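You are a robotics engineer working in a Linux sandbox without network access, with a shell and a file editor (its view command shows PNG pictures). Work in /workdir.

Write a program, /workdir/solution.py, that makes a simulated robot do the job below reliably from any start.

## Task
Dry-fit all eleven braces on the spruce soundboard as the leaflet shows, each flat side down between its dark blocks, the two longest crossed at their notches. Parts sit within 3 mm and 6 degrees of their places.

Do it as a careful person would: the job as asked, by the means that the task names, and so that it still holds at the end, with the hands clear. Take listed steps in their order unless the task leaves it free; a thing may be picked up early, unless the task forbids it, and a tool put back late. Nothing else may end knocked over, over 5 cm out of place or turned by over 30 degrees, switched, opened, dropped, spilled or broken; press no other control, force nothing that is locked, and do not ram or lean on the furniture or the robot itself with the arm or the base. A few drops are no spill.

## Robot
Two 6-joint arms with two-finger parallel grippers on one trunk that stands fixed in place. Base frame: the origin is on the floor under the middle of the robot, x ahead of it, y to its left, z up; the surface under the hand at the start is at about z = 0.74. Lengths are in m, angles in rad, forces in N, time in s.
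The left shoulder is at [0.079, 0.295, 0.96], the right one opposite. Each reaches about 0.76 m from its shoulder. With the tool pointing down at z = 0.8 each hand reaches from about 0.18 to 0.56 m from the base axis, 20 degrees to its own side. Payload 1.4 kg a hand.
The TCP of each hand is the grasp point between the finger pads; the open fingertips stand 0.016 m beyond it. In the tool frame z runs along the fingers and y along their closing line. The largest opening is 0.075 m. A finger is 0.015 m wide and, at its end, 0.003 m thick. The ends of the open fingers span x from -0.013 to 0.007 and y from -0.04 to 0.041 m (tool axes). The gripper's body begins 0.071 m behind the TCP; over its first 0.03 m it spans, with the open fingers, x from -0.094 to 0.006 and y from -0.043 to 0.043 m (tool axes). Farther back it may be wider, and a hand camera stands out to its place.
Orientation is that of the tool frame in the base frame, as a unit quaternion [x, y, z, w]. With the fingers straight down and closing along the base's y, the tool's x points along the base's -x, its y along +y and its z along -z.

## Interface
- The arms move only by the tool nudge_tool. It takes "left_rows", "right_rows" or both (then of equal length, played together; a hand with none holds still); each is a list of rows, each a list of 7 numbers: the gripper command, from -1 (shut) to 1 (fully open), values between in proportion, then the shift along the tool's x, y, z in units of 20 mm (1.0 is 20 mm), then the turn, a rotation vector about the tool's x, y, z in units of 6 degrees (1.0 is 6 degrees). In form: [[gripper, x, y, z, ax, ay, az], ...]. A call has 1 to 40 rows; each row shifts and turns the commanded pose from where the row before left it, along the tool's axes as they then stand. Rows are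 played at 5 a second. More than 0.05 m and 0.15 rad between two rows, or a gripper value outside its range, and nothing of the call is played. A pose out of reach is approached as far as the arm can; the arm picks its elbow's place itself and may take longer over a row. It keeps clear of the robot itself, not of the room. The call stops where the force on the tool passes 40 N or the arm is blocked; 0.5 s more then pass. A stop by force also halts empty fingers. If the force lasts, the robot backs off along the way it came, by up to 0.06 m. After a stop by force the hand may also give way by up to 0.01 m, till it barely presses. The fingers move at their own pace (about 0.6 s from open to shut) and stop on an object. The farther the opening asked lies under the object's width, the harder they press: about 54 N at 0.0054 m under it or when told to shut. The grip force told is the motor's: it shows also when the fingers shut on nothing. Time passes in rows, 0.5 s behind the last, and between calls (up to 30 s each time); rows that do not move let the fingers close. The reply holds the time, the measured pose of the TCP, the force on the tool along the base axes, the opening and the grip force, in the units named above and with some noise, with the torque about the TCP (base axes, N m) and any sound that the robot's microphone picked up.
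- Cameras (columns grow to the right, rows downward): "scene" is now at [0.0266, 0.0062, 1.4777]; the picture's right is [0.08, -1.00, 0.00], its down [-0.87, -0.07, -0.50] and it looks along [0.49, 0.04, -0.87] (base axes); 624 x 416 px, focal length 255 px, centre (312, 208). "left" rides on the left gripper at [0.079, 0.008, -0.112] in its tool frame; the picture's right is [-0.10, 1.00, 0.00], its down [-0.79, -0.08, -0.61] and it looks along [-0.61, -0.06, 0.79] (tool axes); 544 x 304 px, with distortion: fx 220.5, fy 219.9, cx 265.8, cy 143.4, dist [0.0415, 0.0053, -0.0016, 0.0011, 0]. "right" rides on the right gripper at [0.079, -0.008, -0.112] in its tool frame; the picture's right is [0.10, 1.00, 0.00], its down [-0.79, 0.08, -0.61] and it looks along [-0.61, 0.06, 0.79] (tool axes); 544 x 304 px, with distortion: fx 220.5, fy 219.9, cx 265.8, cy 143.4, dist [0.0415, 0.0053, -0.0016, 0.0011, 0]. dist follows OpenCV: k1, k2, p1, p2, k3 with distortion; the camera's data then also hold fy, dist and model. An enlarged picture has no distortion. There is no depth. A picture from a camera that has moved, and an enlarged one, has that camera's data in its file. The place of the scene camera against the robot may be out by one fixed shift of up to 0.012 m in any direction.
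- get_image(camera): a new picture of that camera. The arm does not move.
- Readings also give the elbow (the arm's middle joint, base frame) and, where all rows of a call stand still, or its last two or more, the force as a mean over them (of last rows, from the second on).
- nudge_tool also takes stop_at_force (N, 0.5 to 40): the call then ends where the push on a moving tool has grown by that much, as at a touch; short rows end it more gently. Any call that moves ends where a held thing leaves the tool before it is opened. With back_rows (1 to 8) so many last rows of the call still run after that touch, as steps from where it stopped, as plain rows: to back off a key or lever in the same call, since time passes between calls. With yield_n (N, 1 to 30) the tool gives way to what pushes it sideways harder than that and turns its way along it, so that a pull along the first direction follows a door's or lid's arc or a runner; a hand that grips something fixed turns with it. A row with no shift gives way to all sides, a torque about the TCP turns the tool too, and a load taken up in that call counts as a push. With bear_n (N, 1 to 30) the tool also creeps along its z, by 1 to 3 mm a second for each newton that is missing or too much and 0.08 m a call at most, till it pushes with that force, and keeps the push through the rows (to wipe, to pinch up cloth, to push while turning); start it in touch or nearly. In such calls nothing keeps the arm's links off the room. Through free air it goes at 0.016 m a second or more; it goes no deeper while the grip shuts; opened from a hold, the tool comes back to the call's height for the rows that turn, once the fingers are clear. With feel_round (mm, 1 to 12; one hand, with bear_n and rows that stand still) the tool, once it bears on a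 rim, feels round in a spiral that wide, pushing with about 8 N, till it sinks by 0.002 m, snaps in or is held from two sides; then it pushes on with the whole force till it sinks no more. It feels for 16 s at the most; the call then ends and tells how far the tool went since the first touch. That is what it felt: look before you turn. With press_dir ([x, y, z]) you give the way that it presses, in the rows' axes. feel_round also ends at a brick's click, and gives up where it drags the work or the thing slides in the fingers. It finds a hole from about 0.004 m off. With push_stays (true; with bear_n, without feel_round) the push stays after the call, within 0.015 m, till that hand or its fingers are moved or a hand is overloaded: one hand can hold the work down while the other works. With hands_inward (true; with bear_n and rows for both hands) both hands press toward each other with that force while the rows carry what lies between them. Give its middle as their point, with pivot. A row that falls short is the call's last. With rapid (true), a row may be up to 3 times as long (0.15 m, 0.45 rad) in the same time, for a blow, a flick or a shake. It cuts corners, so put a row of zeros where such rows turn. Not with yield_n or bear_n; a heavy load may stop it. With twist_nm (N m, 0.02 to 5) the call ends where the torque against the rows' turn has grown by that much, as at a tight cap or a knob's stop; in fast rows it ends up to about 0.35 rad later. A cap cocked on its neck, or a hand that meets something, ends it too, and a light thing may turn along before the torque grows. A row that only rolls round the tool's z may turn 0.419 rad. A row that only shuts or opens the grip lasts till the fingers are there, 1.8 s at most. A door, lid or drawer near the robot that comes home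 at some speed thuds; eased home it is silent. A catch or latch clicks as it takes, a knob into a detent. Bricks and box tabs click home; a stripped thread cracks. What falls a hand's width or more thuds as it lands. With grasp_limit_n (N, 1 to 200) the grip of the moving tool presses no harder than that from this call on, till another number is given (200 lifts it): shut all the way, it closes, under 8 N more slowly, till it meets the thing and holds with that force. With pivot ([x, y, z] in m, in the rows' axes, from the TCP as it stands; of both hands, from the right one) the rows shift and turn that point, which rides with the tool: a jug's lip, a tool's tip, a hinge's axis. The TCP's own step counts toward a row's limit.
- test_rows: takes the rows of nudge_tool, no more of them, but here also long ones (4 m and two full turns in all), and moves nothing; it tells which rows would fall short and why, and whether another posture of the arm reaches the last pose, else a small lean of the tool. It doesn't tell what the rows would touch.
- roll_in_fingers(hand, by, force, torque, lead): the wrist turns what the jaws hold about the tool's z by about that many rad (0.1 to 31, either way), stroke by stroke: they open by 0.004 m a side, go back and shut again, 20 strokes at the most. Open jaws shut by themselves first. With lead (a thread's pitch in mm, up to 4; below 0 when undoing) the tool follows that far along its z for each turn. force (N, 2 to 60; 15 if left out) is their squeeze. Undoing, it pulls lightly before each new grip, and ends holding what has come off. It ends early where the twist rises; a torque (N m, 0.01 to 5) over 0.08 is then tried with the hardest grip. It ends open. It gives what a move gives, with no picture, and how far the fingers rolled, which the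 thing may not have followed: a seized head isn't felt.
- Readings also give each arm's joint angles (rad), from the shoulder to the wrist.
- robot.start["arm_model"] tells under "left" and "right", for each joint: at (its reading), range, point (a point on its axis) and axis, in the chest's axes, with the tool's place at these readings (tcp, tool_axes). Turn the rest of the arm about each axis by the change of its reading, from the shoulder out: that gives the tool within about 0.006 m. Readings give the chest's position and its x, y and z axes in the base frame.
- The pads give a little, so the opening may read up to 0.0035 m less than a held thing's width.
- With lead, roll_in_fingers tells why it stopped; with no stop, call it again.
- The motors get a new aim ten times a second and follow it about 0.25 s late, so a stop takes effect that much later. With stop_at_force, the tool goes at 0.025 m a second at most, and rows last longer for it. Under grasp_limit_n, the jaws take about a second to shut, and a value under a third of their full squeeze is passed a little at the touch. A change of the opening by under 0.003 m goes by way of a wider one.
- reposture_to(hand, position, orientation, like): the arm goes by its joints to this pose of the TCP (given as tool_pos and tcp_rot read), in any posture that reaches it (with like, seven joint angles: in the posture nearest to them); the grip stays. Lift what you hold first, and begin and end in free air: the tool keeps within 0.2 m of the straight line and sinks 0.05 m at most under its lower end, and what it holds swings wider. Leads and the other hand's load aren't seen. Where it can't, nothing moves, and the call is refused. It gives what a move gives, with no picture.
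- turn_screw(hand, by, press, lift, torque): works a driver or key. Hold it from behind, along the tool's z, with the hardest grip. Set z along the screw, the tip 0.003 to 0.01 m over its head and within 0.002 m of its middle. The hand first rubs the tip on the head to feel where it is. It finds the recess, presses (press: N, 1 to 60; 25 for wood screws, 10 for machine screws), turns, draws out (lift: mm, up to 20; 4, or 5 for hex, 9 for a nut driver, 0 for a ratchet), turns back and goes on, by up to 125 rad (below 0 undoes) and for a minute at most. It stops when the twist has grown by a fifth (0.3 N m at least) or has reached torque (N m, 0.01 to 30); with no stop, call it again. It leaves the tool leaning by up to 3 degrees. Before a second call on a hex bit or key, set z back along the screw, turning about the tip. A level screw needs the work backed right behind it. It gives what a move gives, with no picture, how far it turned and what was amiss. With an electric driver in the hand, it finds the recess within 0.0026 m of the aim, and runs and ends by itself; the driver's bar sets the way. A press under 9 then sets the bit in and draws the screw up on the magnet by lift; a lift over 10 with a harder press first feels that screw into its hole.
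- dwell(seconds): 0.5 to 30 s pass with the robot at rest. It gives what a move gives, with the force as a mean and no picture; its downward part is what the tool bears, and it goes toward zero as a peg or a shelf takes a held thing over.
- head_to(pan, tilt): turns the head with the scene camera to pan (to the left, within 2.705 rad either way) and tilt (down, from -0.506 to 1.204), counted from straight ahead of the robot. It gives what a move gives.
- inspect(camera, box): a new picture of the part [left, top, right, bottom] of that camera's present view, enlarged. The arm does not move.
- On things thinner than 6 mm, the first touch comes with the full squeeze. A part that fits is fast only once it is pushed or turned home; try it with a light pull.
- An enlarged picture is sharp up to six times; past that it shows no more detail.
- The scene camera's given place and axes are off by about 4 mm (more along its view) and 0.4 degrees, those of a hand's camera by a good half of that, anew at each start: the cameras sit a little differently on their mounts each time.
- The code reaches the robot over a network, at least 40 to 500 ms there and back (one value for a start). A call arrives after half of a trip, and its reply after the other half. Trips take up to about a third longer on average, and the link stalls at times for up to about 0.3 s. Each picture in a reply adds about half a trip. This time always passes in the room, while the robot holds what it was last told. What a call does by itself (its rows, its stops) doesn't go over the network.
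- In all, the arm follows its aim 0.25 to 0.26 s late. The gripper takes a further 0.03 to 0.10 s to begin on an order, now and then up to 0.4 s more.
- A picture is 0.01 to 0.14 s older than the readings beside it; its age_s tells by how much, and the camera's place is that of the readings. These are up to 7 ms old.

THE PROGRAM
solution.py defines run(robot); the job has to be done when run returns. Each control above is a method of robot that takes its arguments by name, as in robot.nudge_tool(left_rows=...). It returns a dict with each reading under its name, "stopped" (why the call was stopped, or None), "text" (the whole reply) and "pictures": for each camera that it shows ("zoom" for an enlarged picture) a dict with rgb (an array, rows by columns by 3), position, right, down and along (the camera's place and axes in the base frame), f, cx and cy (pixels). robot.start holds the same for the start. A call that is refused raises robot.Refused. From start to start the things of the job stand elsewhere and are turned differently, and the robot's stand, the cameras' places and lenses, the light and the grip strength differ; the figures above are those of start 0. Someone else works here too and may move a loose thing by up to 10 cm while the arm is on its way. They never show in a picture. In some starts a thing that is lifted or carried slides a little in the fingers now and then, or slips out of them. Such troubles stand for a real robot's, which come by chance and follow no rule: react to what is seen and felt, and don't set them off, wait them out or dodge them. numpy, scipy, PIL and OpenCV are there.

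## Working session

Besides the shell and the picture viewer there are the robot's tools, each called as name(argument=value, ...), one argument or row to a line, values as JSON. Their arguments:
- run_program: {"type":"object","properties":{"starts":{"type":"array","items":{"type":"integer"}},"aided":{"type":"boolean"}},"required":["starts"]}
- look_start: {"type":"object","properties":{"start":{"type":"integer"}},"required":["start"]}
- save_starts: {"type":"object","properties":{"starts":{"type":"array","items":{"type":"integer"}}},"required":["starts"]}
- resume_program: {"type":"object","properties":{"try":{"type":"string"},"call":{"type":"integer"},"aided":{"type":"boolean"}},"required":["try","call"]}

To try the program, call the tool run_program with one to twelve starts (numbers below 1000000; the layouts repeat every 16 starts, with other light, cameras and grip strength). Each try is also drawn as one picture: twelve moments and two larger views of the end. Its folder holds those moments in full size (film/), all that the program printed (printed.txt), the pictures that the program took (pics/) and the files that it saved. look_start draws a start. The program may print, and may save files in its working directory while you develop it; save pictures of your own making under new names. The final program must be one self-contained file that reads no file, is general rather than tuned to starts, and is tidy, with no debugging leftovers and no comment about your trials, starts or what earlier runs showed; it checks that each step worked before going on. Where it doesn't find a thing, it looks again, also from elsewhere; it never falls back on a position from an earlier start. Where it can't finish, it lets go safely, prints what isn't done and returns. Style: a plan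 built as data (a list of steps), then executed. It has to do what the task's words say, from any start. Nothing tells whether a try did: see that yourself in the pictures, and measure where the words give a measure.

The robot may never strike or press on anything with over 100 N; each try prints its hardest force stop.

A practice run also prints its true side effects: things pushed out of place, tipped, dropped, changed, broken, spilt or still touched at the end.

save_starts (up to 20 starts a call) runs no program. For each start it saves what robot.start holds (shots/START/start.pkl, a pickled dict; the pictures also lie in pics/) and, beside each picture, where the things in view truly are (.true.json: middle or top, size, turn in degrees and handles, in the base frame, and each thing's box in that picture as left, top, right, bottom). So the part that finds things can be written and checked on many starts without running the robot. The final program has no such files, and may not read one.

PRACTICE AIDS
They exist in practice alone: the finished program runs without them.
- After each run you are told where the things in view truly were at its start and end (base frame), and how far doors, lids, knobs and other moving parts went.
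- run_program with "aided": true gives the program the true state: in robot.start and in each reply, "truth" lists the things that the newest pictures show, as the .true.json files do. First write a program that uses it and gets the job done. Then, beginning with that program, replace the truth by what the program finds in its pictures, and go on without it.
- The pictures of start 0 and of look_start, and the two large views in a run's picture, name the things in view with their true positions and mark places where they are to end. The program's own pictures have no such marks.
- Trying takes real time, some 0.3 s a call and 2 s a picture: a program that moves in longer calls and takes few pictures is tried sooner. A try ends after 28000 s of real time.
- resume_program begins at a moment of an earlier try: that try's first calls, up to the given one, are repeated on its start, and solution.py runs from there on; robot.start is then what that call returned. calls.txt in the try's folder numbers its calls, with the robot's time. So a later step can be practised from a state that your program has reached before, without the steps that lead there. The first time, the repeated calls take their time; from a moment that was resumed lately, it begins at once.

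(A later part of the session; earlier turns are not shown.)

run_program(
  starts=[8,9,10,11,12,13,14,15],
  aided=true,
)

```text
start 8: the program ran to its end; ended at 19 s after 15 calls; force stops 0; side effects: none; picture: runs/009_start8/film.png
truly, at the start (base frame, m): long cross brace middle [0.5, 0.289, 0.758], turned 0.0 degrees; thick shoulder bar middle [0.491, 0.449, 0.748], turned 161.0 degrees; short finger brace middle [0.4, 0.322, 0.756], turned -34.0 degrees; short tone bar middle [0.609, 0.337, 0.756], turned -148.0 degrees; long finger brace middle [0.49, 0.385, 0.756], turned 0.0 degrees; long finger brace middle [0.409, 0.369, 0.756], turned 178.0 degrees; short cross brace middle [0.506, -0.288, 0.758], turned -2.0 degrees; long tone bar middle [0.412, -0.25, 0.743], turned 178.0 degrees; short finger brace middle [0.351, -0.339, 0.756], turned 160.0 degrees; medium tone bar middle [0.613, -0.374, 0.757], turned -157.0 degrees; flat neck graft middle [0.405, -0.439, 0.751], turned 80.0 degrees; spruce soundboard middle [0.505, 0.0, 0.752], turned -90.0 degrees; black brace board middle [0.505, -0.336, 0.747], turned -92.0 degrees; grey brace board middle [0.5, 0.337, 0.747], turned -90.0 degrees
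truly, at the end (base frame, m): long cross brace middle [0.5, 0.289, 0.758], turned 0.0 degrees; thick shoulder bar middle [0.491, 0.449, 0.748], turned 161.0 degrees; short finger brace middle [0.4, 0.322, 0.756], turned -34.0 degrees; long finger brace middle [0.49, 0.385, 0.756], turned 0.0 degrees; long finger brace middle [0.409, 0.369, 0.756], turned 178.0 degrees; short cross brace middle [0.506, -0.288, 0.758], turned -2.0 degrees; long tone bar middle [0.412, -0.25, 0.743], turned 178.0 degrees; medium tone bar middle [0.613, -0.374, 0.757], turned -157.0 degrees; flat neck graft middle [0.405, -0.439, 0.751], turned 80.0 degrees

start 9: the program ran to its end; ended at 23 s after 15 calls; force stops 0; side effects: none; picture: runs/009_start9/film.png
truly, at the start (base frame, m): long cross brace middle [0.4, 0.239, 0.758], turned 0.0 degrees; thick shoulder bar middle [0.499, 0.382, 0.757], turned -94.0 degrees; short finger brace middle [0.285, 0.287, 0.756], turned 0.0 degrees; short tone bar middle [0.353, 0.444, 0.746], turned -144.0 degrees; long finger brace middle [0.39, 0.335, 0.756], turned 0.0 degrees; long finger brace middle [0.288, 0.335, 0.756], turned 0.0 degrees; short cross brace middle [0.417, -0.319, 0.758], turned 1.0 degrees; long tone bar middle [0.57, -0.432, 0.757], turned 159.0 degrees; short finger brace middle [0.312, -0.368, 0.756], turned 1.0 degrees; medium tone bar middle [0.496, -0.532, 0.747], turned -158.0 degrees; flat neck graft middle [0.272, -0.454, 0.753], turned 48.0 degrees; grey brace board middle [0.4, 0.287, 0.747], turned -90.0 degrees; spruce soundboard middle [0.405, -0.05, 0.752], turned -90.0 degrees; black brace board middle [0.417, -0.367, 0.747], turned -89.0 degrees
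truly, at the end (base frame, m): long cross brace middle [0.4, 0.239, 0.758], turned 0.0 degrees; thick shoulder bar middle [0.499, 0.382, 0.757], turned -94.0 degrees; short finger brace middle [0.285, 0.287, 0.756], turned 0.0 degrees; short tone bar middle [0.353, 0.444, 0.746], turned -144.0 degrees; long finger brace middle [0.39, 0.335, 0.756], turned 0.0 degrees; long finger brace middle [0.288, 0.335, 0.756], turned 0.0 degrees; short cross brace middle [0.417, -0.319, 0.758], turned 1.0 degrees; long tone bar middle [0.57, -0.432, 0.757], turned 159.0 degrees; short finger brace middle [0.312, -0.368, 0.756], turned 1.0 degrees; medium tone bar middle [0.496, -0.532, 0.747], turned -158.0 degrees; flat neck graft middle [0.272, -0.454, 0.753], turned 48.0 degrees; black brace board middle [0.417, -0.367, 0.747], turned -89.0 degrees

start 10: the program ran to its end; ended at 15 s after 15 calls; force stops 0; side effects: none; picture: runs/009_start10/film.png
truly, at the start (base frame, m): long cross brace middle [0.454, 0.356, 0.758], turned 11.0 degrees; thick shoulder bar middle [0.496, 0.413, 0.758], turned 11.0 degrees; short finger brace middle [0.332, 0.382, 0.756], turned 11.0 degrees; short tone bar middle [0.538, 0.542, 0.752], turned -58.0 degrees; long finger brace middle [0.426, 0.448, 0.756], turned 11.0 degrees; long finger brace middle [0.326, 0.429, 0.756], turned 11.0 degrees; short cross brace middle [0.45, -0.239, 0.758], turned 0.0 degrees; long tone bar middle [0.466, -0.195, 0.747], turned -180.0 degrees; short finger brace middle [0.319, -0.296, 0.756], turned 154.0 degrees; medium tone bar middle [0.35, -0.411, 0.747], turned -42.0 degrees; flat neck graft middle [0.53, -0.408, 0.744], turned -164.0 degrees; spruce soundboard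 middle [0.455, 0.05, 0.752], turned -90.0 degrees; black brace board middle [0.45, -0.287, 0.747], turned -90.0 degrees; grey brace board middle [0.445, 0.403, 0.747], turned -79.0 degrees
truly, at the end (base frame, m): long cross brace middle [0.454, 0.356, 0.758], turned 11.0 degrees; thick shoulder bar middle [0.496, 0.413, 0.758], turned 11.0 degrees; short finger brace middle [0.332, 0.382, 0.756], turned 11.0 degrees; short tone bar middle [0.538, 0.542, 0.752], turned -58.0 degrees; long finger brace middle [0.426, 0.448, 0.756], turned 11.0 degrees; long finger brace middle [0.326, 0.429, 0.756], turned 11.0 degrees; short cross brace middle [0.45, -0.239, 0.758], turned 0.0 degrees; long tone bar middle [0.466, -0.195, 0.747], turned -180.0 degrees; medium tone bar middle [0.35, -0.411, 0.747], turned -42.0 degrees; flat neck graft middle [0.53, -0.408, 0.744], turned -164.0 degrees; grey brace board middle [0.445, 0.403, 0.747], turned -79.0 degrees

start 11: the program ran to its end; ended at 14 s after 15 calls; force stops 0; side effects: none; picture: runs/009_start11/film.png
truly, at the start (base frame, m): long cross brace middle [0.495, 0.175, 0.758], turned -1.0 degrees; thick shoulder bar middle [0.478, 0.378, 0.748], turned -168.0 degrees; short finger brace middle [0.381, 0.225, 0.756], turned -1.0 degrees; short tone bar middle [0.432, 0.319, 0.746], turned -10.0 degrees; long finger brace middle [0.487, 0.271, 0.756], turned -1.0 degrees; long finger brace middle [0.385, 0.273, 0.756], turned -1.0 degrees; short cross brace middle [0.485, -0.38, 0.758], turned -169.0 degrees; long tone bar middle [0.685, -0.441, 0.747], turned -89.0 degrees; short finger brace middle [0.372, -0.437, 0.756], turned -6.0 degrees; medium tone bar middle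 [0.547, -0.546, 0.753], turned 48.0 degrees; flat neck graft middle [0.429, -0.635, 0.744], turned -73.0 degrees; grey brace board middle [0.496, 0.223, 0.747], turned -91.0 degrees; black brace board middle [0.5, -0.437, 0.747], turned -90.0 degrees
truly, at the end (base frame, m): long cross brace middle [0.495, 0.175, 0.758], turned -1.0 degrees; thick shoulder bar middle [0.478, 0.378, 0.748], turned -168.0 degrees; short finger brace middle [0.381, 0.225, 0.756], turned -1.0 degrees; short tone bar middle [0.432, 0.319, 0.746], turned -10.0 degrees; long finger brace middle [0.487, 0.271, 0.756], turned -1.0 degrees; long finger brace middle [0.385, 0.273, 0.756], turned -1.0 degrees; short cross brace middle [0.485, -0.38, 0.758], turned -169.0 degrees; long tone bar middle [0.685, -0.441, 0.747], turned -89.0 degrees; short finger brace middle [0.372, -0.437, 0.756], turned -6.0 degrees; medium tone bar middle [0.547, -0.546, 0.753], turned 48.0 degrees; flat neck graft middle [0.429, -0.635, 0.744], turned -73.0 degrees

start 12: the program ran to its end; ended at 23 s after 15 calls; force stops 0; side effects: none; picture: runs/009_start12/film.png
truly, at the start (base frame, m): long cross brace middle [0.486, 0.238, 0.758], turned 0.0 degrees; thick shoulder bar middle [0.378, 0.201, 0.746], turned 0.0 degrees; short finger brace middle [0.371, 0.285, 0.756], turned 0.0 degrees; short tone bar middle [0.39, 0.395, 0.746], turned -18.0 degrees; long finger brace middle [0.476, 0.334, 0.756], turned 0.0 degrees; long finger brace middle [0.374, 0.333, 0.756], turned 0.0 degrees; short cross brace middle [0.531, -0.358, 0.758], turned -5.0 degrees; long tone bar middle [0.588, -0.412, 0.757], turned -5.0 degrees; short finger brace middle [0.422, -0.396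, 0.756], turned -5.0 degrees; medium tone bar middle [0.367, -0.487, 0.743], turned 135.0 degrees; flat neck graft middle [0.399, -0.305, 0.744], turned -179.0 degrees; spruce soundboard middle [0.505, -0.05, 0.752], turned -90.0 degrees; grey brace board middle [0.486, 0.286, 0.747], turned -90.0 degrees; black brace board middle [0.526, -0.406, 0.747], turned -95.0 degrees
truly, at the end (base frame, m): long cross brace middle [0.486, 0.238, 0.758], turned 0.0 degrees; thick shoulder bar middle [0.378, 0.201, 0.746], turned 0.0 degrees; short finger brace middle [0.371, 0.285, 0.756], turned 0.0 degrees; short tone bar middle [0.39, 0.395, 0.746], turned -18.0 degrees; long finger brace middle [0.476, 0.334, 0.756], turned 0.0 degrees; long finger brace middle [0.374, 0.333, 0.756], turned 0.0 degrees; short cross brace middle [0.531, -0.358, 0.758], turned -5.0 degrees; long tone bar middle [0.588, -0.412, 0.757], turned -5.0 degrees; short finger brace middle [0.422, -0.396, 0.756], turned -5.0 degrees; medium tone bar middle [0.367, -0.487, 0.743], turned 135.0 degrees; flat neck graft middle [0.399, -0.305, 0.744], turned -179.0 degrees

start 13: the program ran to its end; ended at 215 s after 110 calls; force stops 0; side effects: none; picture: runs/009_start13/film.png
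truly, at the start (base frame, m): long cross brace middle [0.438, 0.302, 0.758], turned 3.0 degrees; thick shoulder bar middle [0.487, 0.352, 0.758], turned 3.0 degrees; short finger brace middle [0.331, 0.359, 0.756], turned 176.0 degrees; short tone bar middle [0.583, 0.429, 0.756], turned -7.0 degrees; long finger brace middle [0.423, 0.397, 0.756], turned 3.0 degrees; long finger brace middle [0.321, 0.392, 0.756], turned 3.0 degrees; short cross brace middle [0.449, -0.281, 0.758], turned 0.0 degrees; long tone bar middle [0.572, -0.39, 0.757], turned 137.0 degrees; short finger brace middle [0.344, -0.329, 0.756], turned 0.0 degrees; medium tone bar middle [0.467, -0.483, 0.747], turned 0.0 degrees; flat neck graft middle [0.3, -0.45, 0.75], turned -80.0 degrees; black brace board middle [0.449, -0.329, 0.747], turned -90.0 degrees; spruce soundboard middle [0.455, 0.0, 0.752], turned -90.0 degrees; grey brace board middle [0.435, 0.35, 0.747], turned -87.0 degrees
truly, at the end (base frame, m): long cross brace middle [0.438, 0.302, 0.758], turned 3.0 degrees; thick shoulder bar middle [0.487, 0.352, 0.758], turned 3.0 degrees; short finger brace middle [0.331, 0.359, 0.756], turned 176.0 degrees; short tone bar middle [0.583, 0.429, 0.756], turned -7.0 degrees; long finger brace middle [0.423, 0.397, 0.756], turned 3.0 degrees; long finger brace middle [0.321, 0.392, 0.756], turned 3.0 degrees; short cross brace middle [0.449, -0.281, 0.758], turned 0.0 degrees; long tone bar middle [0.572, -0.39, 0.757], turned 137.0 degrees; short finger brace middle [0.344, -0.329, 0.756], turned 0.0 degrees; medium tone bar middle [0.467, -0.483, 0.747], turned 0.0 degrees; flat neck graft middle [0.3, -0.45, 0.75], turned -80.0 degrees

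start 14: the program ran to its end; ended at 254 s after 127 calls; force stops 0; side effects: none; picture: runs/009_start14/film.png
truly, at the start (base frame, m): long cross brace middle [0.452, 0.38, 0.758], turned -1.0 degrees; thick shoulder bar middle [0.505, 0.427, 0.758], turned -1.0 degrees; short finger brace middle [0.338, 0.43, 0.756], turned -1.0 degrees; short tone bar middle [0.521, 0.587, 0.746], turned 19.0 degrees; long finger brace middle [0.444, 0.476, 0.756], turned -1.0 degrees; long finger brace middle [0.342, 0.478, 0.756], turned -1.0 degrees; short cross brace middle [0.447, -0.181, 0.758], turned -1.0 degrees; long tone bar middle [0.508, -0.23, 0.757], turned -1.0 degrees; short finger brace middle [0.329, -0.241, 0.756], turned -153.0 degrees; medium tone bar middle [0.52, -0.363, 0.747], turned -38.0 degrees; flat neck graft middle [0.344, -0.356, 0.744], turned 27.0 degrees; spruce soundboard middle [0.455, 0.1, 0.752], turned -90.0 degrees; grey brace board middle [0.453, 0.428, 0.747], turned -91.0 degrees; black brace board middle [0.446, -0.229, 0.747], turned -91.0 degrees
truly, at the end (base frame, m): long cross brace middle [0.452, 0.38, 0.758], turned -1.0 degrees; thick shoulder bar middle [0.505, 0.427, 0.758], turned -1.0 degrees; short finger brace middle [0.338, 0.43, 0.756], turned -1.0 degrees; short tone bar middle [0.521, 0.587, 0.746], turned 19.0 degrees; long finger brace middle [0.444, 0.476, 0.756], turned -1.0 degrees; long finger brace middle [0.342, 0.478, 0.756], turned -1.0 degrees; short cross brace middle [0.447, -0.181, 0.758], turned -1.0 degrees; long tone bar middle [0.508, -0.23, 0.757], turned -1.0 degrees; short finger brace middle [0.329, -0.241, 0.756], turned -153.0 degrees; medium tone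 bar middle [0.52, -0.363, 0.747], turned -38.0 degrees; flat neck graft middle [0.344, -0.356, 0.744], turned 27.0 degrees; grey brace board middle [0.453, 0.428, 0.747], turned -91.0 degrees

start 15: the program ran to its end; ended at 21 s after 15 calls; force stops 0; side effects: none; picture: runs/009_start15/film.png
truly, at the start (base frame, m): long cross brace middle [0.401, 0.284, 0.758], turned -6.0 degrees; thick shoulder bar middle [0.458, 0.326, 0.758], turned -6.0 degrees; short finger brace middle [0.292, 0.344, 0.756], turned -6.0 degrees; short tone bar middle [0.49, 0.423, 0.753], turned 102.0 degrees; long finger brace middle [0.401, 0.38, 0.756], turned -6.0 degrees; long finger brace middle [0.315, 0.4, 0.756], turned -155.0 degrees; short cross brace middle [0.396, -0.281, 0.758], turned 4.0 degrees; long tone bar middle [0.546, -0.339, 0.757], turned -174.0 degrees; short finger brace middle [0.373, -0.334, 0.756], turned 111.0 degrees; medium tone bar middle [0.486, -0.428, 0.754], turned -118.0 degrees; flat neck graft middle [0.343, -0.453, 0.744], turned -3.0 degrees; spruce soundboard middle [0.405, 0.0, 0.752], turned -90.0 degrees; black brace board middle [0.399, -0.329, 0.747], turned -86.0 degrees; grey brace board middle [0.406, 0.331, 0.747], turned -96.0 degrees
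truly, at the end (base frame, m): long cross brace middle [0.401, 0.284, 0.758], turned -6.0 degrees; thick shoulder bar middle [0.458, 0.326, 0.758], turned -6.0 degrees; short finger brace middle [0.292, 0.344, 0.756], turned -6.0 degrees; short tone bar middle [0.49, 0.423, 0.753], turned 102.0 degrees; long finger brace middle [0.401, 0.38, 0.756], turned -6.0 degrees; long finger brace middle [0.315, 0.4, 0.756], turned -155.0 degrees; short cross brace middle [0.396, -0.281, 0.758], turned 4.0 degrees; long tone bar middle [0.546, -0.339, 0.757], turned -174.0 degrees; medium tone bar middle [0.486, -0.428, 0.754], turned -118.0 degrees; flat neck graft middle [0.343, -0.453, 0.744], turned -3.0 degrees; grey brace board middle [0.406, 0.331, 0.747], turned -96.0 degrees; black brace board middle [0.399, -0.329, 0.747], turned -86.0 degrees
```

```bash
cd /workdir && ls -la . src dev runs && cat src/a_kin.py
```

```text
.:
total 48
drwxr-xr-x  8 agent agent 4096 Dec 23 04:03 .
drwxr-xr-x 22 root  root  4096 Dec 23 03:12 ..
drwxr-xr-x  2 agent agent 4096 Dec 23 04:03 dev
drwxr-xr-x  2 agent agent 4096 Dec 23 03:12 pics
drwxr-xr-x 28 agent agent 4096 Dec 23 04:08 runs
drwxr-xr-x 18 agent agent 4096 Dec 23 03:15 shots
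-rw-r--r--  1 agent agent 8943 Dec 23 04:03 solution.py
drwxr-xr-x  2 agent agent 4096 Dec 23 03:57 src
drwxr-xr-x  3 agent agent 4096 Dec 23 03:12 start0

dev:
total 1357620
drwxr-xr-x 2 agent agent       4096 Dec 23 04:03 .
drwxr-xr-x 8 agent agent       4096 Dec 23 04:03 ..
-rw-r--r-- 1 agent agent    2624259 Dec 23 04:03 a.png
-rw-r--r-- 1 agent agent 1379768318 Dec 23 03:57 all.pkl
-rw-r--r-- 1 agent agent    2676398 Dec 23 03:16 all.png
-rw-r--r-- 1 agent agent        585 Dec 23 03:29 an2.py
-rw-r--r-- 1 agent agent    2451952 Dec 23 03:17 b.png
-rw-r--r-- 1 agent agent       1933 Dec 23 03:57 ba.py
-rw-r--r-- 1 agent agent       5157 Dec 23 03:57 boardfit.py
-rw-r--r-- 1 agent agent       1587 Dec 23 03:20 exp1.py
-rw-r--r-- 1 agent agent        978 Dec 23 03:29 exp2.py
-rw-r--r-- 1 agent agent       2352 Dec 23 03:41 exp3.py
-rw-r--r-- 1 agent agent       2944 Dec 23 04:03 exp4.py
-rw-r--r-- 1 agent agent       1636 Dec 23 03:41 exp_base.py
-rw-r--r-- 1 agent agent       1927 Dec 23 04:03 fing.py
-rw-r--r-- 1 agent agent        697 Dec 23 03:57 geom.pkl
-rw-r--r-- 1 agent agent       1871 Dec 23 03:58 kin.py
-rw-r--r-- 1 agent agent       1377 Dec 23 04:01 kin2.py
-rw-r--r-- 1 agent agent        425 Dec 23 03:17 mont.py
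-rw-r--r-- 1 agent agent       1066 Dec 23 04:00 plot.py
-rw-r--r-- 1 agent agent    2592427 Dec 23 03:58 pnp.pkl
-rw-r--r-- 1 agent agent        507 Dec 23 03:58 pnp.py
-rw-r--r-- 1 agent agent        472 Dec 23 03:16 tab.py

runs:
total 112
drwxr-xr-x 28 agent agent 4096 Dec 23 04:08 .
drwxr-xr-x  8 agent agent 4096 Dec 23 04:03 ..
drwxr-xr-x  3 agent agent 4096 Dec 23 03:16 002_start1
drwxr-xr-x  4 agent agent 4096 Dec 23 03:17 003_start3
drwxr-xr-x  4 agent agent 4096 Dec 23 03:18 004_start3
drwxr-xr-x  4 agent agent 4096 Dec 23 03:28 005_start0
drwxr-xr-x  4 agent agent 4096 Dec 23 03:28 005_start12
drwxr-xr-x  4 agent agent 4096 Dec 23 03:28 005_start4
drwxr-xr-x  4 agent agent 4096 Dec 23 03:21 005_start6
drwxr-xr-x  4 agent agent 4096 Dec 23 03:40 006_start3
drwxr-xr-x  4 agent agent 4096 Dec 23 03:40 006_start4
drwxr-xr-x  4 agent agent 4096 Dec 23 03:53 007_start4
drwxr-xr-x  4 agent agent 4096 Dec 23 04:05 008_start0
drwxr-xr-x  4 agent agent 4096 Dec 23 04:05 008_start1
drwxr-xr-x  4 agent agent 4096 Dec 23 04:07 008_start2
drwxr-xr-x  4 agent agent 4096 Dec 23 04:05 008_start3
drwxr-xr-x  4 agent agent 4096 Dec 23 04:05 008_start4
drwxr-xr-x  4 agent agent 4096 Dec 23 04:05 008_start5
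drwxr-xr-x  4 agent agent 4096 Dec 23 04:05 008_start6
drwxr-xr-x  4 agent agent 4096 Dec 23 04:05 008_start7
drwxr-xr-x  4 agent agent 4096 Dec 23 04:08 009_start10
drwxr-xr-x  4 agent agent 4096 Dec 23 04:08 009_start11
drwxr-xr-x  4 agent agent 4096 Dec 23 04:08 009_start12
drwxr-xr-x  4 agent agent 4096 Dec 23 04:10 009_start13
drwxr-xr-x  4 agent agent 4096 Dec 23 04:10 009_start14
drwxr-xr-x  4 agent agent 4096 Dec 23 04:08 009_start15
drwxr-xr-x  4 agent agent 4096 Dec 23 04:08 009_start8
drwxr-xr-x  4 agent agent 4096 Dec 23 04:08 009_start9

src:
total 28
drwxr-xr-x 2 agent agent 4096 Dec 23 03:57 .
drwxr-xr-x 8 agent agent 4096 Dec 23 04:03 ..
-rw-r--r-- 1 agent agent 4363 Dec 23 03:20 a_kin.py
-rw-r--r-- 1 agent agent 9749 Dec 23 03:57 b_fit.py
import math

import cv2
import numpy as np
from scipy import ndimage
from scipy.spatial.transform import Rotation

# ---------------------------------------------------------------- poses

EX, EY, EZ = np.eye(3)
DEG = math.pi / 180
HANDS = ("left", "right")
SIDE = {"left": 1.0, "right": -1.0}
OTHER = {"left": "right", "right": "left"}


def rot(vector):
    """Rotation matrix of a rotation vector."""
    return cv2.Rodrigues(np.asarray(vector, float))[0]


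def rotvec(matrix):
    return Rotation.from_matrix(matrix).as_rotvec()


def pose(rotation=None, position=(0, 0, 0)):
    T = np.eye(4)
    if rotation is not None:
        T[:3, :3] = rotation
    T[:3, 3] = position
    return T


def inv(T):
    return pose(T[:3, :3].T, -T[:3, :3].T @ T[:3, 3])


def apply(T, points):
    return np.asarray(points) @ T[:3, :3].T + T[:3, 3]


def step(x):
    """Pose of six numbers: a shift and a rotation vector."""
    return pose(rot(x[3:6]), x[:3])


def offset(A, B):
    """The six numbers that lead from A to B, in A's axes."""
    D = inv(A) @ B
    return np.r_[D[:3, 3], rotvec(D[:3, :3])]


def shifted(T, by):
    return pose(T[:3, :3], T[:3, 3] + by)


def between(A, B, part):
    turn = rot(part * rotvec(A[:3, :3].T @ B[:3, :3]))
    return pose(A[:3, :3] @ turn, A[:3, 3] + part * (B[:3, 3] - A[:3, 3]))


def orthonormal(matrix):
    u, _, vt = np.linalg.svd(matrix)
    return u @ vt


def unit(v):
    return v / np.maximum(np.linalg.norm(v, axis=-1, keepdims=True), 1e-12)


def wrap(angle):
    return (angle + math.pi) % (2 * math.pi) - math.pi


def yaw_of(T):
    return math.atan2(T[1, 0], T[0, 0])


def tool_turn(heading, pitch=0.0, roll=0.0):
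    """Fingers down, the camera looking toward heading; pitch swings the tips that way."""
    return rot(heading * EZ) @ rot(roll * EX) @ rot(-pitch * EY) @ np.diag([-1.0, 1.0, -1.0])


# ---------------------------------------------------------------- kinematics

SHOULDER_AT = np.array([0.06, 0.30, 0.96])
SHOULDER_OUT, UPPER_ARM, FOREARM, WRIST_DROP = 0.02, 0.264, (0.245, 0.06), 0.074
WRIST_IN_TOOL = np.array([-0.044, 0.0, -0.1663])
JOINT_LOW = np.array([-2.58, -1.535, 0.035, -1.535, -1.535, -2.059])
JOINT_HIGH = np.array([2.58, 2.059, 3.054, 1.535, 1.535, 2.059])
FULL_STRETCH = UPPER_ARM + math.hypot(*FOREARM)


def arm_frames(hand, q):
    """Tool pose, and a point on and the direction of each joint's axis."""
    R, p = np.eye(3), SHOULDER_AT * [1, SIDE[hand], 1]
    links = ((EZ, (SHOULDER_OUT, 0, 0)), (EY, (0, 0, UPPER_ARM)), (EY, (FOREARM[0], 0, FOREARM[1])),
             (EY, (0, 0, -WRIST_DROP)), (EX, (0, 0, 0)), (EZ, WRIST_IN_TOOL))
    points, axes = [], []
    for (axis, link), angle in zip(links, q - np.array([0, 0, 1, 1, 0, 0]) * math.pi / 2):
        points.append(p)
        axes.append(R @ axis)
        R = R @ rot(axis * angle)
        p = p + R @ link
    return pose(R * [-1, 1, -1], p), np.array(points), np.array(axes)


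def forward(hand, q):
    return arm_frames(hand, q)[0]


def inverse(hand, T):
    """Elbow-up joint angles for tool poses (..., 4, 4), and the stretch that the arm has left."""
    R = T[..., :3, :3]
    w = T[..., :3, 3] + R @ WRIST_IN_TOOL - SHOULDER_AT * [1, SIDE[hand], 1]
    swing = np.arctan2(w[..., 1], w[..., 0])
    out = np.stack([np.cos(swing), np.sin(swing), 0 * swing], -1)
    across = np.stack([-np.sin(swing), np.cos(swing), 0 * swing], -1)
    x, y, z = R[..., 0], R[..., 1], R[..., 2]
    lean = np.arcsin(np.clip((z * across).sum(-1), -1, 1))
    nod = np.arctan2(-(z * out).sum(-1), -z[..., 2])
    spin = np.arctan2(-(x * across).sum(-1), (y * across).sum(-1))
    r = np.hypot(w[..., 0], w[..., 1]) - SHOULDER_OUT + WRIST_DROP * np.sin(nod)
    h = w[..., 2] + WRIST_DROP * np.cos(nod)
    d, fore = np.hypot(r, h), math.hypot(*FOREARM)
    bend = np.arccos(np.clip((d * d - UPPER_ARM ** 2 - fore ** 2) / (2 * UPPER_ARM * fore), -1, 1))
    lift = np.arctan2(r, h) - np.arctan2(fore * np.sin(bend), UPPER_ARM + fore * np.cos(bend))
    elbow = bend + math.atan2(FOREARM[1], FOREARM[0])
    return np.stack([swing, lift, elbow, nod - lift - elbow + math.pi, lean, spin], -1), FULL_STRETCH - d


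def joint_room(q):
    return np.minimum(q - JOINT_LOW, JOINT_HIGH - q).min(-1)


def joints_as_read(hand, q):
    s = SIDE[hand]
    return [-s * q[0], q[1], 0.0, q[2], q[3], math.pi / 2 + s * q[4], s * q[5]]
```

```bash
cd /workdir && cat src/b_fit.py && cat dev/boardfit.py
```

```text
# ---------------------------------------------------------------- fitting shapes to pictures

class Body:
    """Something with a pose, and what is known of that pose beforehand (in its own axes)."""

    def __init__(self, T, spread=None, information=None, start=None):
        self.prior = T.copy()
        self.T = T.copy() if start is None else start.copy()
        self.free = spread is not None or information is not None
        self.information = information if spread is None else np.diag(1 / np.square(spread))
        self.covariance = None


class View:
    """An undistorted picture; its camera sits at mount on the body carrier."""

    def __init__(self, picture, carrier, mount=None):
        self.rgb = np.asarray(picture["rgb"]).astype(np.float32)
        self.f = picture["f"]
        self.centre = np.array([picture["cx"], picture["cy"]]) - 0.5
        self.carrier = carrier
        self.mount = np.eye(4) if mount is None else mount
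        self.hidden = np.zeros(self.rgb.shape[:2], np.uint8)

    @property
    def T(self):
        return self.carrier.T @ self.mount

    def project(self, points):
        X = apply(inv(self.T), points)
        return self.f * X[..., :2] / np.maximum(X[..., 2:], 1e-3) + self.centre, X[..., 2]

    def rays(self, pixels):
        xy = (np.asarray(pixels, float) - self.centre) / self.f
        return np.concatenate([xy, np.ones_like(xy[..., :1])], -1) @ self.T[:3, :3].T

    def on_level(self, pixels, z):
        rays, eye = self.rays(pixels), self.T[:3, 3]
        return eye + rays * (z - eye[2]) / rays[..., 2:]

    def inside(self, pixels, margin=0.0):
        size = np.array(self.rgb.shape[1::-1]) - 1
        return ((pixels >= margin) & (pixels <= size - margin)).all(-1)

    def sample(self, pixels, image=None):
        pixels = pixels.astype(np.float32)
        return cv2.remap(self.rgb if image is None else image, pixels[..., 0], pixels[..., 1],
                         cv2.INTER_LINEAR, borderMode=cv2.BORDER_REPLICATE)

    def paint(self, solids, grow=0):
        """Mask of convex solids, each given by its corners."""
        mask = np.zeros(self.rgb.shape[:2], np.uint8)
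        to_camera, near = inv(self.T), 0.012
        for corners in solids:
            X = apply(to_camera, corners)
            front, back = X[X[:, 2] >= near], X[X[:, 2] < near]
            if not len(front):
                continue
            if len(back):
                part = (near - front[:, None, 2:]) / (back[None, :, 2:] - front[:, None, 2:])
                front = np.vstack([front, (front[:, None] + part * (back - front[:, None])).reshape(-1, 3)])
            pixels = self.f * front[:, :2] / front[:, 2:] + self.centre
            cv2.fillConvexPoly(mask, cv2.convexHull(np.round(pixels * 4).astype(np.int32)), 1, shift=2)
        return grown(mask, grow)


def grown(mask, by):
    if by < 1:
        return mask
    return cv2.dilate(mask, cv2.getStructuringElement(cv2.MORPH_ELLIPSE, (2 * int(by) + 1,) * 2))


def lookup(mask, pixels):
    columns = np.clip(np.round(pixels[..., 0]), 0, mask.shape[1] - 1).astype(int)
    rows = np.clip(np.round(pixels[..., 1]), 0, mask.shape[0] - 1).astype(int)
    return mask[rows, columns]


def prism_edges(profile, width, spacing):
    """Points along the edges of an (x, z) profile drawn out along y: place, direction, both face normals."""
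    corners = np.array([[x, 0.0, z] for x, z in profile])
    sides = np.roll(corners, -1, 0) - corners
    normals = np.cross(EY, unit(sides))
    edges = []

    def add(a, b, one, other):
        length = np.linalg.norm(b - a)
        count = max(int(round(length / spacing)), min(4, int(round(length / 0.0016))), 1)
        for part in (np.arange(count) + 0.75) / (count + 0.5):
            edges.append([a + part * (b - a), (b - a) / length, one, other])

    for i, corner in enumerate(corners):
        for side in (-EY, EY):
            add(corner + side * width / 2, corner + sides[i] + side * width / 2, normals[i], side)
        if normals[i] @ normals[i - 1] < 0.9 and sides[i] @ normals[i - 1] < 0:
            add(corner - EY * width / 2, corner + EY * width / 2, normals[i], normals[i - 1])
    return np.array(edges)


def prism_corners(profile, width):
    return np.array([[x, y * width / 2, z] for x, z in profile for y in (-1, 1)])


def moved_edges(T, edges):
    out = edges @ T[:3, :3].T
    out[:, 0] += T[:3, 3]
    return out


class Sighting:
    """The edges of one shape in one view. The shape says what its edges look like."""
    CHOICES = 3

    def __init__(self, view, shape, body, hidden=None, weight=1.0):
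        self.view, self.shape, self.body, self.weight = view, shape, body, weight
        self.hidden = view.hidden if hidden is None else hidden | view.hidden
        self.points = np.zeros((0, 3))
        self.miss = np.zeros(0)

    def visible(self):
        """Edge points that should show: index, pixel, outward normal, and whether on the outline."""
        view, T = self.view, self.body.T
        P, D, one, other = moved_edges(T, self.shape.edges).transpose(1, 0, 2)
        to_eye = view.T[:3, 3] - P
        faces = ((one * to_eye).sum(1) > 0).astype(int) + ((other * to_eye).sum(1) > 0)
        pixels, depth = view.project(P)
        shown = faces > 0 if self.shape.CREASES else faces == 1
        index = np.flatnonzero(shown & (depth > 0.02) & view.inside(pixels, 3))
        pixels, outline = pixels[index], faces[index] == 1
        across = np.cross(D[index], to_eye[index])
        across *= np.where((across * (one + other)[index]).sum(1) < 0, -1, 1)[:, None]
        normals = unit((across @ view.T[:3, :3])[:, :2])
        own = view.paint([apply(T, solid) for solid in self.shape.solids])
        keep = ~outline | (lookup(own, pixels + 1.8 * normals) + lookup(own, pixels + 3 * normals) == 0)
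        for along in (-2, 0, 2):
            keep &= lookup(self.hidden, pixels + along * normals) == 0
        return index[keep], pixels[keep], normals[keep], outline[keep]

    def search(self, reach):
        """Finds, across each edge point, the likeliest edges within reach (pixels)."""
        self.index, pixels, self.normals, self.outline = self.visible()
        self.points = self.shape.edges[self.index, 0]
        if not len(pixels):
            return
        along = np.arange(-math.ceil(reach) - 2, math.ceil(reach) + 2.1, 0.5)
        tangents = self.normals[:, ::-1] * [1, -1]
        lines = pixels[:, None] + along[:, None] * self.normals[:, None]
        colours = sum(self.view.sample(lines + k * tangents[:, None]) for k in self.shape.SMEAR)
        strength = self.shape.edge_strength(colours / len(self.shape.SMEAR), self.outline)
        before, middle, after = strength[:, :-2], strength[:, 1:-1], strength[:, 2:]
        peaks = np.where((middle >= before) & (middle > after), middle, 0)
        best = np.argsort(-peaks, 1)[:, :self.CHOICES]
        before, middle, after, peaks = (np.take_along_axis(a, best, 1) for a in (before, middle, after, peaks))
        fine = np.clip(0.5 * (before - after) / np.minimum(before - 2 * middle + after, -1e-6), -0.5, 0.5)
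        self.found = (pixels * self.normals).sum(1)[:, None] + along[4] + 0.5 * (best + fine)
        self.trust = np.clip(peaks, 0, 1) * np.sqrt(np.maximum(peaks, 0) / np.maximum(peaks[:, :1], 1e-6))

    def equations(self, scale):
        """Misses in pixels, their weights, the points in the world and the misses' gradients there."""
        X = apply(self.body.T, self.points)
        pixels, depth = self.view.project(X)
        misses = (pixels * self.normals).sum(1)[:, None] - self.found
        weights = self.trust / (1 + (misses / scale) ** 2) ** 2
        rows, best = np.arange(len(X)), weights.argmax(1)
        self.miss = np.where(self.trust[rows, best] > 0.2, misses[rows, best], np.inf)
        slant = -((pixels - self.view.centre) * self.normals).sum(1, keepdims=True)
        gradient = np.hstack([self.view.f * self.normals, slant]) / depth[:, None]
        return misses[rows, best], weights[rows, best] * self.weight, X, gradient @ self.view.T[:3, :3].T

    def hits(self, within=1.0):
        return np.abs(self.miss) < within


def fit(sightings, reaches):
    """Moves the free bodies till the shapes' edges lie on the edges in the pictures."""
    bodies = [b for s in sightings for b in (s.body, s.view.carrier) if b.free]
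    bodies = list(dict.fromkeys(bodies))
    place = {b: slice(6 * i, 6 * i + 6) for i, b in enumerate(bodies)}
    size = 6 * len(bodies)
    for reach in reaches:
        for s in sightings:
            s.search(reach)
        for scale in (0.7 * reach, 0.5 * reach, 0.4 * reach):
            H, g = np.zeros((size, size)), np.zeros(size)
            for b in bodies:
                H[place[b], place[b]] += b.information
                g[place[b]] += b.information @ offset(b.T, b.prior)
            for s in sightings:
                if not len(s.points):
                    s.miss = np.zeros(0)
                    continue
                miss, weight, X, gradient = s.equations(scale)
                J = np.zeros((len(X), size))
                for b, sign in ((s.body, 1), (s.view.carrier, -1)):
                    if b.free:
                        local = gradient @ b.T[:3, :3]
                        J[:, place[b]] += sign * np.hstack([local, np.cross(apply(inv(b.T), X), local)])
                weight = weight / max(1.0, scale) ** 2
                H += J.T @ (J * weight[:, None])
                g -= J.T @ (weight * miss)
            change = np.linalg.solve(H, g)
            for b in bodies:
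                b.T = b.T @ step(change[place[b]])
    covariance = np.linalg.inv(H)
    for b in bodies:
        b.covariance = covariance[place[b], place[b]]

import sys,pickle
exec(open('src/a_kin.py').read());exec(open('src/b_fit.py').read())
np.set_printoptions(precision=2,suppress=True,linewidth=170,sign=' ')
# slot: x,y,angle(deg),L,W, closed ends (-,+)
r=.5**.5;cy=.0073
def fing(a,L,s): return [s*r*(a+.005+L/2),cy-r*a+r*(.005+L/2),45 if s>0 else 135,L,.006]
SL=np.array([[-.036*r,cy-.036*r,45,.308,.008],[.027*r,cy-.027*r,135,.29,.008],[0,.1893,0,.124,.015],[0,.149,0,.196,.012],[-.0095,-.1148,8,.17,.007],[.0192,-.1525,8,.144,.007],[.0179,-.189,8,.106,.007],
 fing(.07,.062,1),fing(.07,.062,-1),fing(.12,.047,1),fing(.12,.047,-1)])
G=np.array([.0007,.0045,.005,.0017,.0025,.011,.004,.012,0]) # clearance, thick, height, chx, chz, side len inside, pair from, pair to, side overhang
def blocks(SL,G):
    c,t,h,cx,cz,ls,p0,p1,ov=G
    prof=[(0,0),(t,0),(t,h),(cx,h),(0,h-cz)];out=[]
    for i,(x,y,a,L,W) in enumerate(SL):
        S=pose(rot(a*DEG*EZ),[x,y,0])
        for e in(-1,1):
            if i>=7 and e<0: lo,hi=L/2-p1,L/2-p0
            else:
                lo,hi=L/2-ls,L/2+c+t+ov
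                out.append((S@pose(rot((e<0)*math.pi*EZ),[e*(L/2+c),0,0]),prof,W+2*c))
            for s in(-1,1): out.append((S@pose(rot(s*math.pi/2*EZ),[e*(lo+hi)/2,s*(W/2+c),0]),prof,hi-lo))
    return out
class Board:
    SMEAR=(0,);CREASES=False
    def __init__(s,SL,G):
        B=blocks(SL,G);s.solids=[apply(T,prism_corners(p,w)) for T,p,w in B]
        E=[moved_edges(T,prism_edges(p,w,.002)) for T,p,w in B];s.edges=np.vstack(E)
        # barycentric link to corners
        I=[];C=np.vstack(s.solids)
        for k,e in enumerate(E):
            c=s.solids[k]
            for P,D,_,_ in e:
                d=np.linalg.norm(np.cross(c-P,D),axis=1);a,b=np.argsort(d)[:2]
                I.append((10*k+a,10*k+b,np.linalg.norm(P-c[a])/np.linalg.norm(c[b]-c[a])))
        s.link=np.array(I)
    def edge_strength(s,col,outline):
        g=col[...,1];d=g[:,4:-2]-g[:,2:-4];din=g[:,:-6];do=g[:,6:]
        return d/(0.12*(g.max(1,keepdims=True)+10))*(din<.75*do)
def pts(b,SL,G):
    C=np.vstack([apply(T,prism_corners(p,w)) for T,p,w in blocks(SL,G)]);l=b.link
    return C[l[:,0].astype(int)]*(1-l[:,2:])+C[l[:,1].astype(int)]*l[:,2:]
def camT(p): return pose(orthonormal(np.array([p['right'],p['down'],p['along']]).T),p['position'])
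def undist(p):
    if 'dist' not in p: return p
    K=np.array([[p['f'],0,p['cx']],[0,p['fy'],p['cy']],[0,0,1]]);K2=K.copy();K2[0,0]=K2[1,1]=226
    return dict(rgb=cv2.remap(p['rgb'],*cv2.initUndistortRectifyMap(K,p['dist'],None,K2,(544,304),cv2.CV_32FC1),cv2.INTER_CUBIC),f=226,cx=p['cx']+.5,cy=p['cy']+.5)
def coarse(v,b,BT,hand=True):
    g=v.rgb[...,1];cl=cv2.morphologyEx(g,cv2.MORPH_CLOSE,np.ones((15,15)) if hand else np.ones((41,41)))
    dark=((g<.55*cl)&(cl>50)&(v.rgb[...,0]>1.25*g)).astype('f4');dark[v.hidden>0]=0
    dark=cv2.GaussianBlur(dark,(0,0),2.5)-cv2.GaussianBlur(dark,(0,0),10 if hand else 30)
    dark[0]=dark[-1]=0;dark[:,0]=dark[:,-1]=0
    X=apply(inv(v.carrier.T)@BT,np.array([s.mean(0) for s in b.solids]));rng=np.random.default_rng(0);M=inv(v.mount)
    sg=np.array([.008]*3+[.05]*3) if hand else np.array([.008]*3+[.008]*3)
    xs=rng.normal(size=(6000,6))*sg
    for it in range(7):
        Y=np.einsum('knj,kji->kni',X[None]-xs[:,None,:3],Rotation.from_rotvec(xs[:,3:]).as_matrix());Y=apply(M,Y)
        sc=(lookup(dark,v.f*Y[...,:2]/np.maximum(Y[...,2:],1e-3)+v.centre)).sum(1)-.05*((xs/sg)**2).sum(1)
        best=xs[np.argsort(-sc)[:30]];xs=np.vstack([best,np.repeat(best,40,0)+rng.normal(size=(1200,6))*sg*.35*.65**it])
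    v.carrier.T=v.carrier.T@step(best[0])
def draw(S,k=2):
    im=cv2.resize(S[0].view.rgb.astype('u1'),None,fx=k,fy=k,interpolation=cv2.INTER_CUBIC)
    for s in S:
        px=s.view.project(apply(s.body.T,s.points))[0]
        for p,m in zip(px,s.miss): cv2.circle(im,tuple(np.round((p+.5)*k-.5).astype(int).tolist()),1,(0,255,0) if abs(m)<1 else (255,0,0),-1)
    return im[...,::-1]
if __name__=='__main__':
    b=Board(SL,G);ALL={}
    for s,f,B in((0,'005_start0/cal',[.405,.05]),(4,'005_start4/cal',[.455,0]),(12,'005_start12/cal',[.505,-.05]),(104,'007_start4/hy',[.455,0])):
        D=pickle.load(open(f'runs/{f}.pkl','rb'));BT=Body(pose(None,B+[.76]))
        L=[('scene',None,None,p) for p in D.get('scene',[])]+D['obs'];ALL[s]=[]
        mask={h:grown((np.percentile([undist(o[3])['rgb'][...,0] for o in pickle.load(open(f'runs/005_start{s%100}/cal.pkl','rb'))['obs'] if o[0]==h],90,axis=0)<110).astype('u1'),2) for h in HANDS}
        for h,cmd,r,p in L:
            if h=='scene': v=View(p,Body(camT(p),[.01]*3+[.008]*3))
            else:
                T=pose(Rotation.from_quat(r[h+'_tcp_rot']).as_matrix(),r[h+'_tool_pos'])
                v=View(undist(p),Body(T,[.02]*3+[.08]*3),inv(T)@camT(p));v.hidden=mask[h]
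            coarse(v,b,BT.T,h!='scene');S=Sighting(v,b,BT);fit([S],[5,3,2,2])
            ALL[s].append((h,cmd,r,camT(p),S))
        print(s,[(int(a[4].hits().sum()),int(100*a[4].hits().mean()) if len(a[4].miss) else 0) for a in ALL[s][::6]])
    pickle.dump(ALL,open('dev/all.pkl','wb'))
    cv2.imwrite('dev/a.png',np.vstack([draw([ALL[4][2][4]])[:,:1088],draw([ALL[4][10][4]])]))
```

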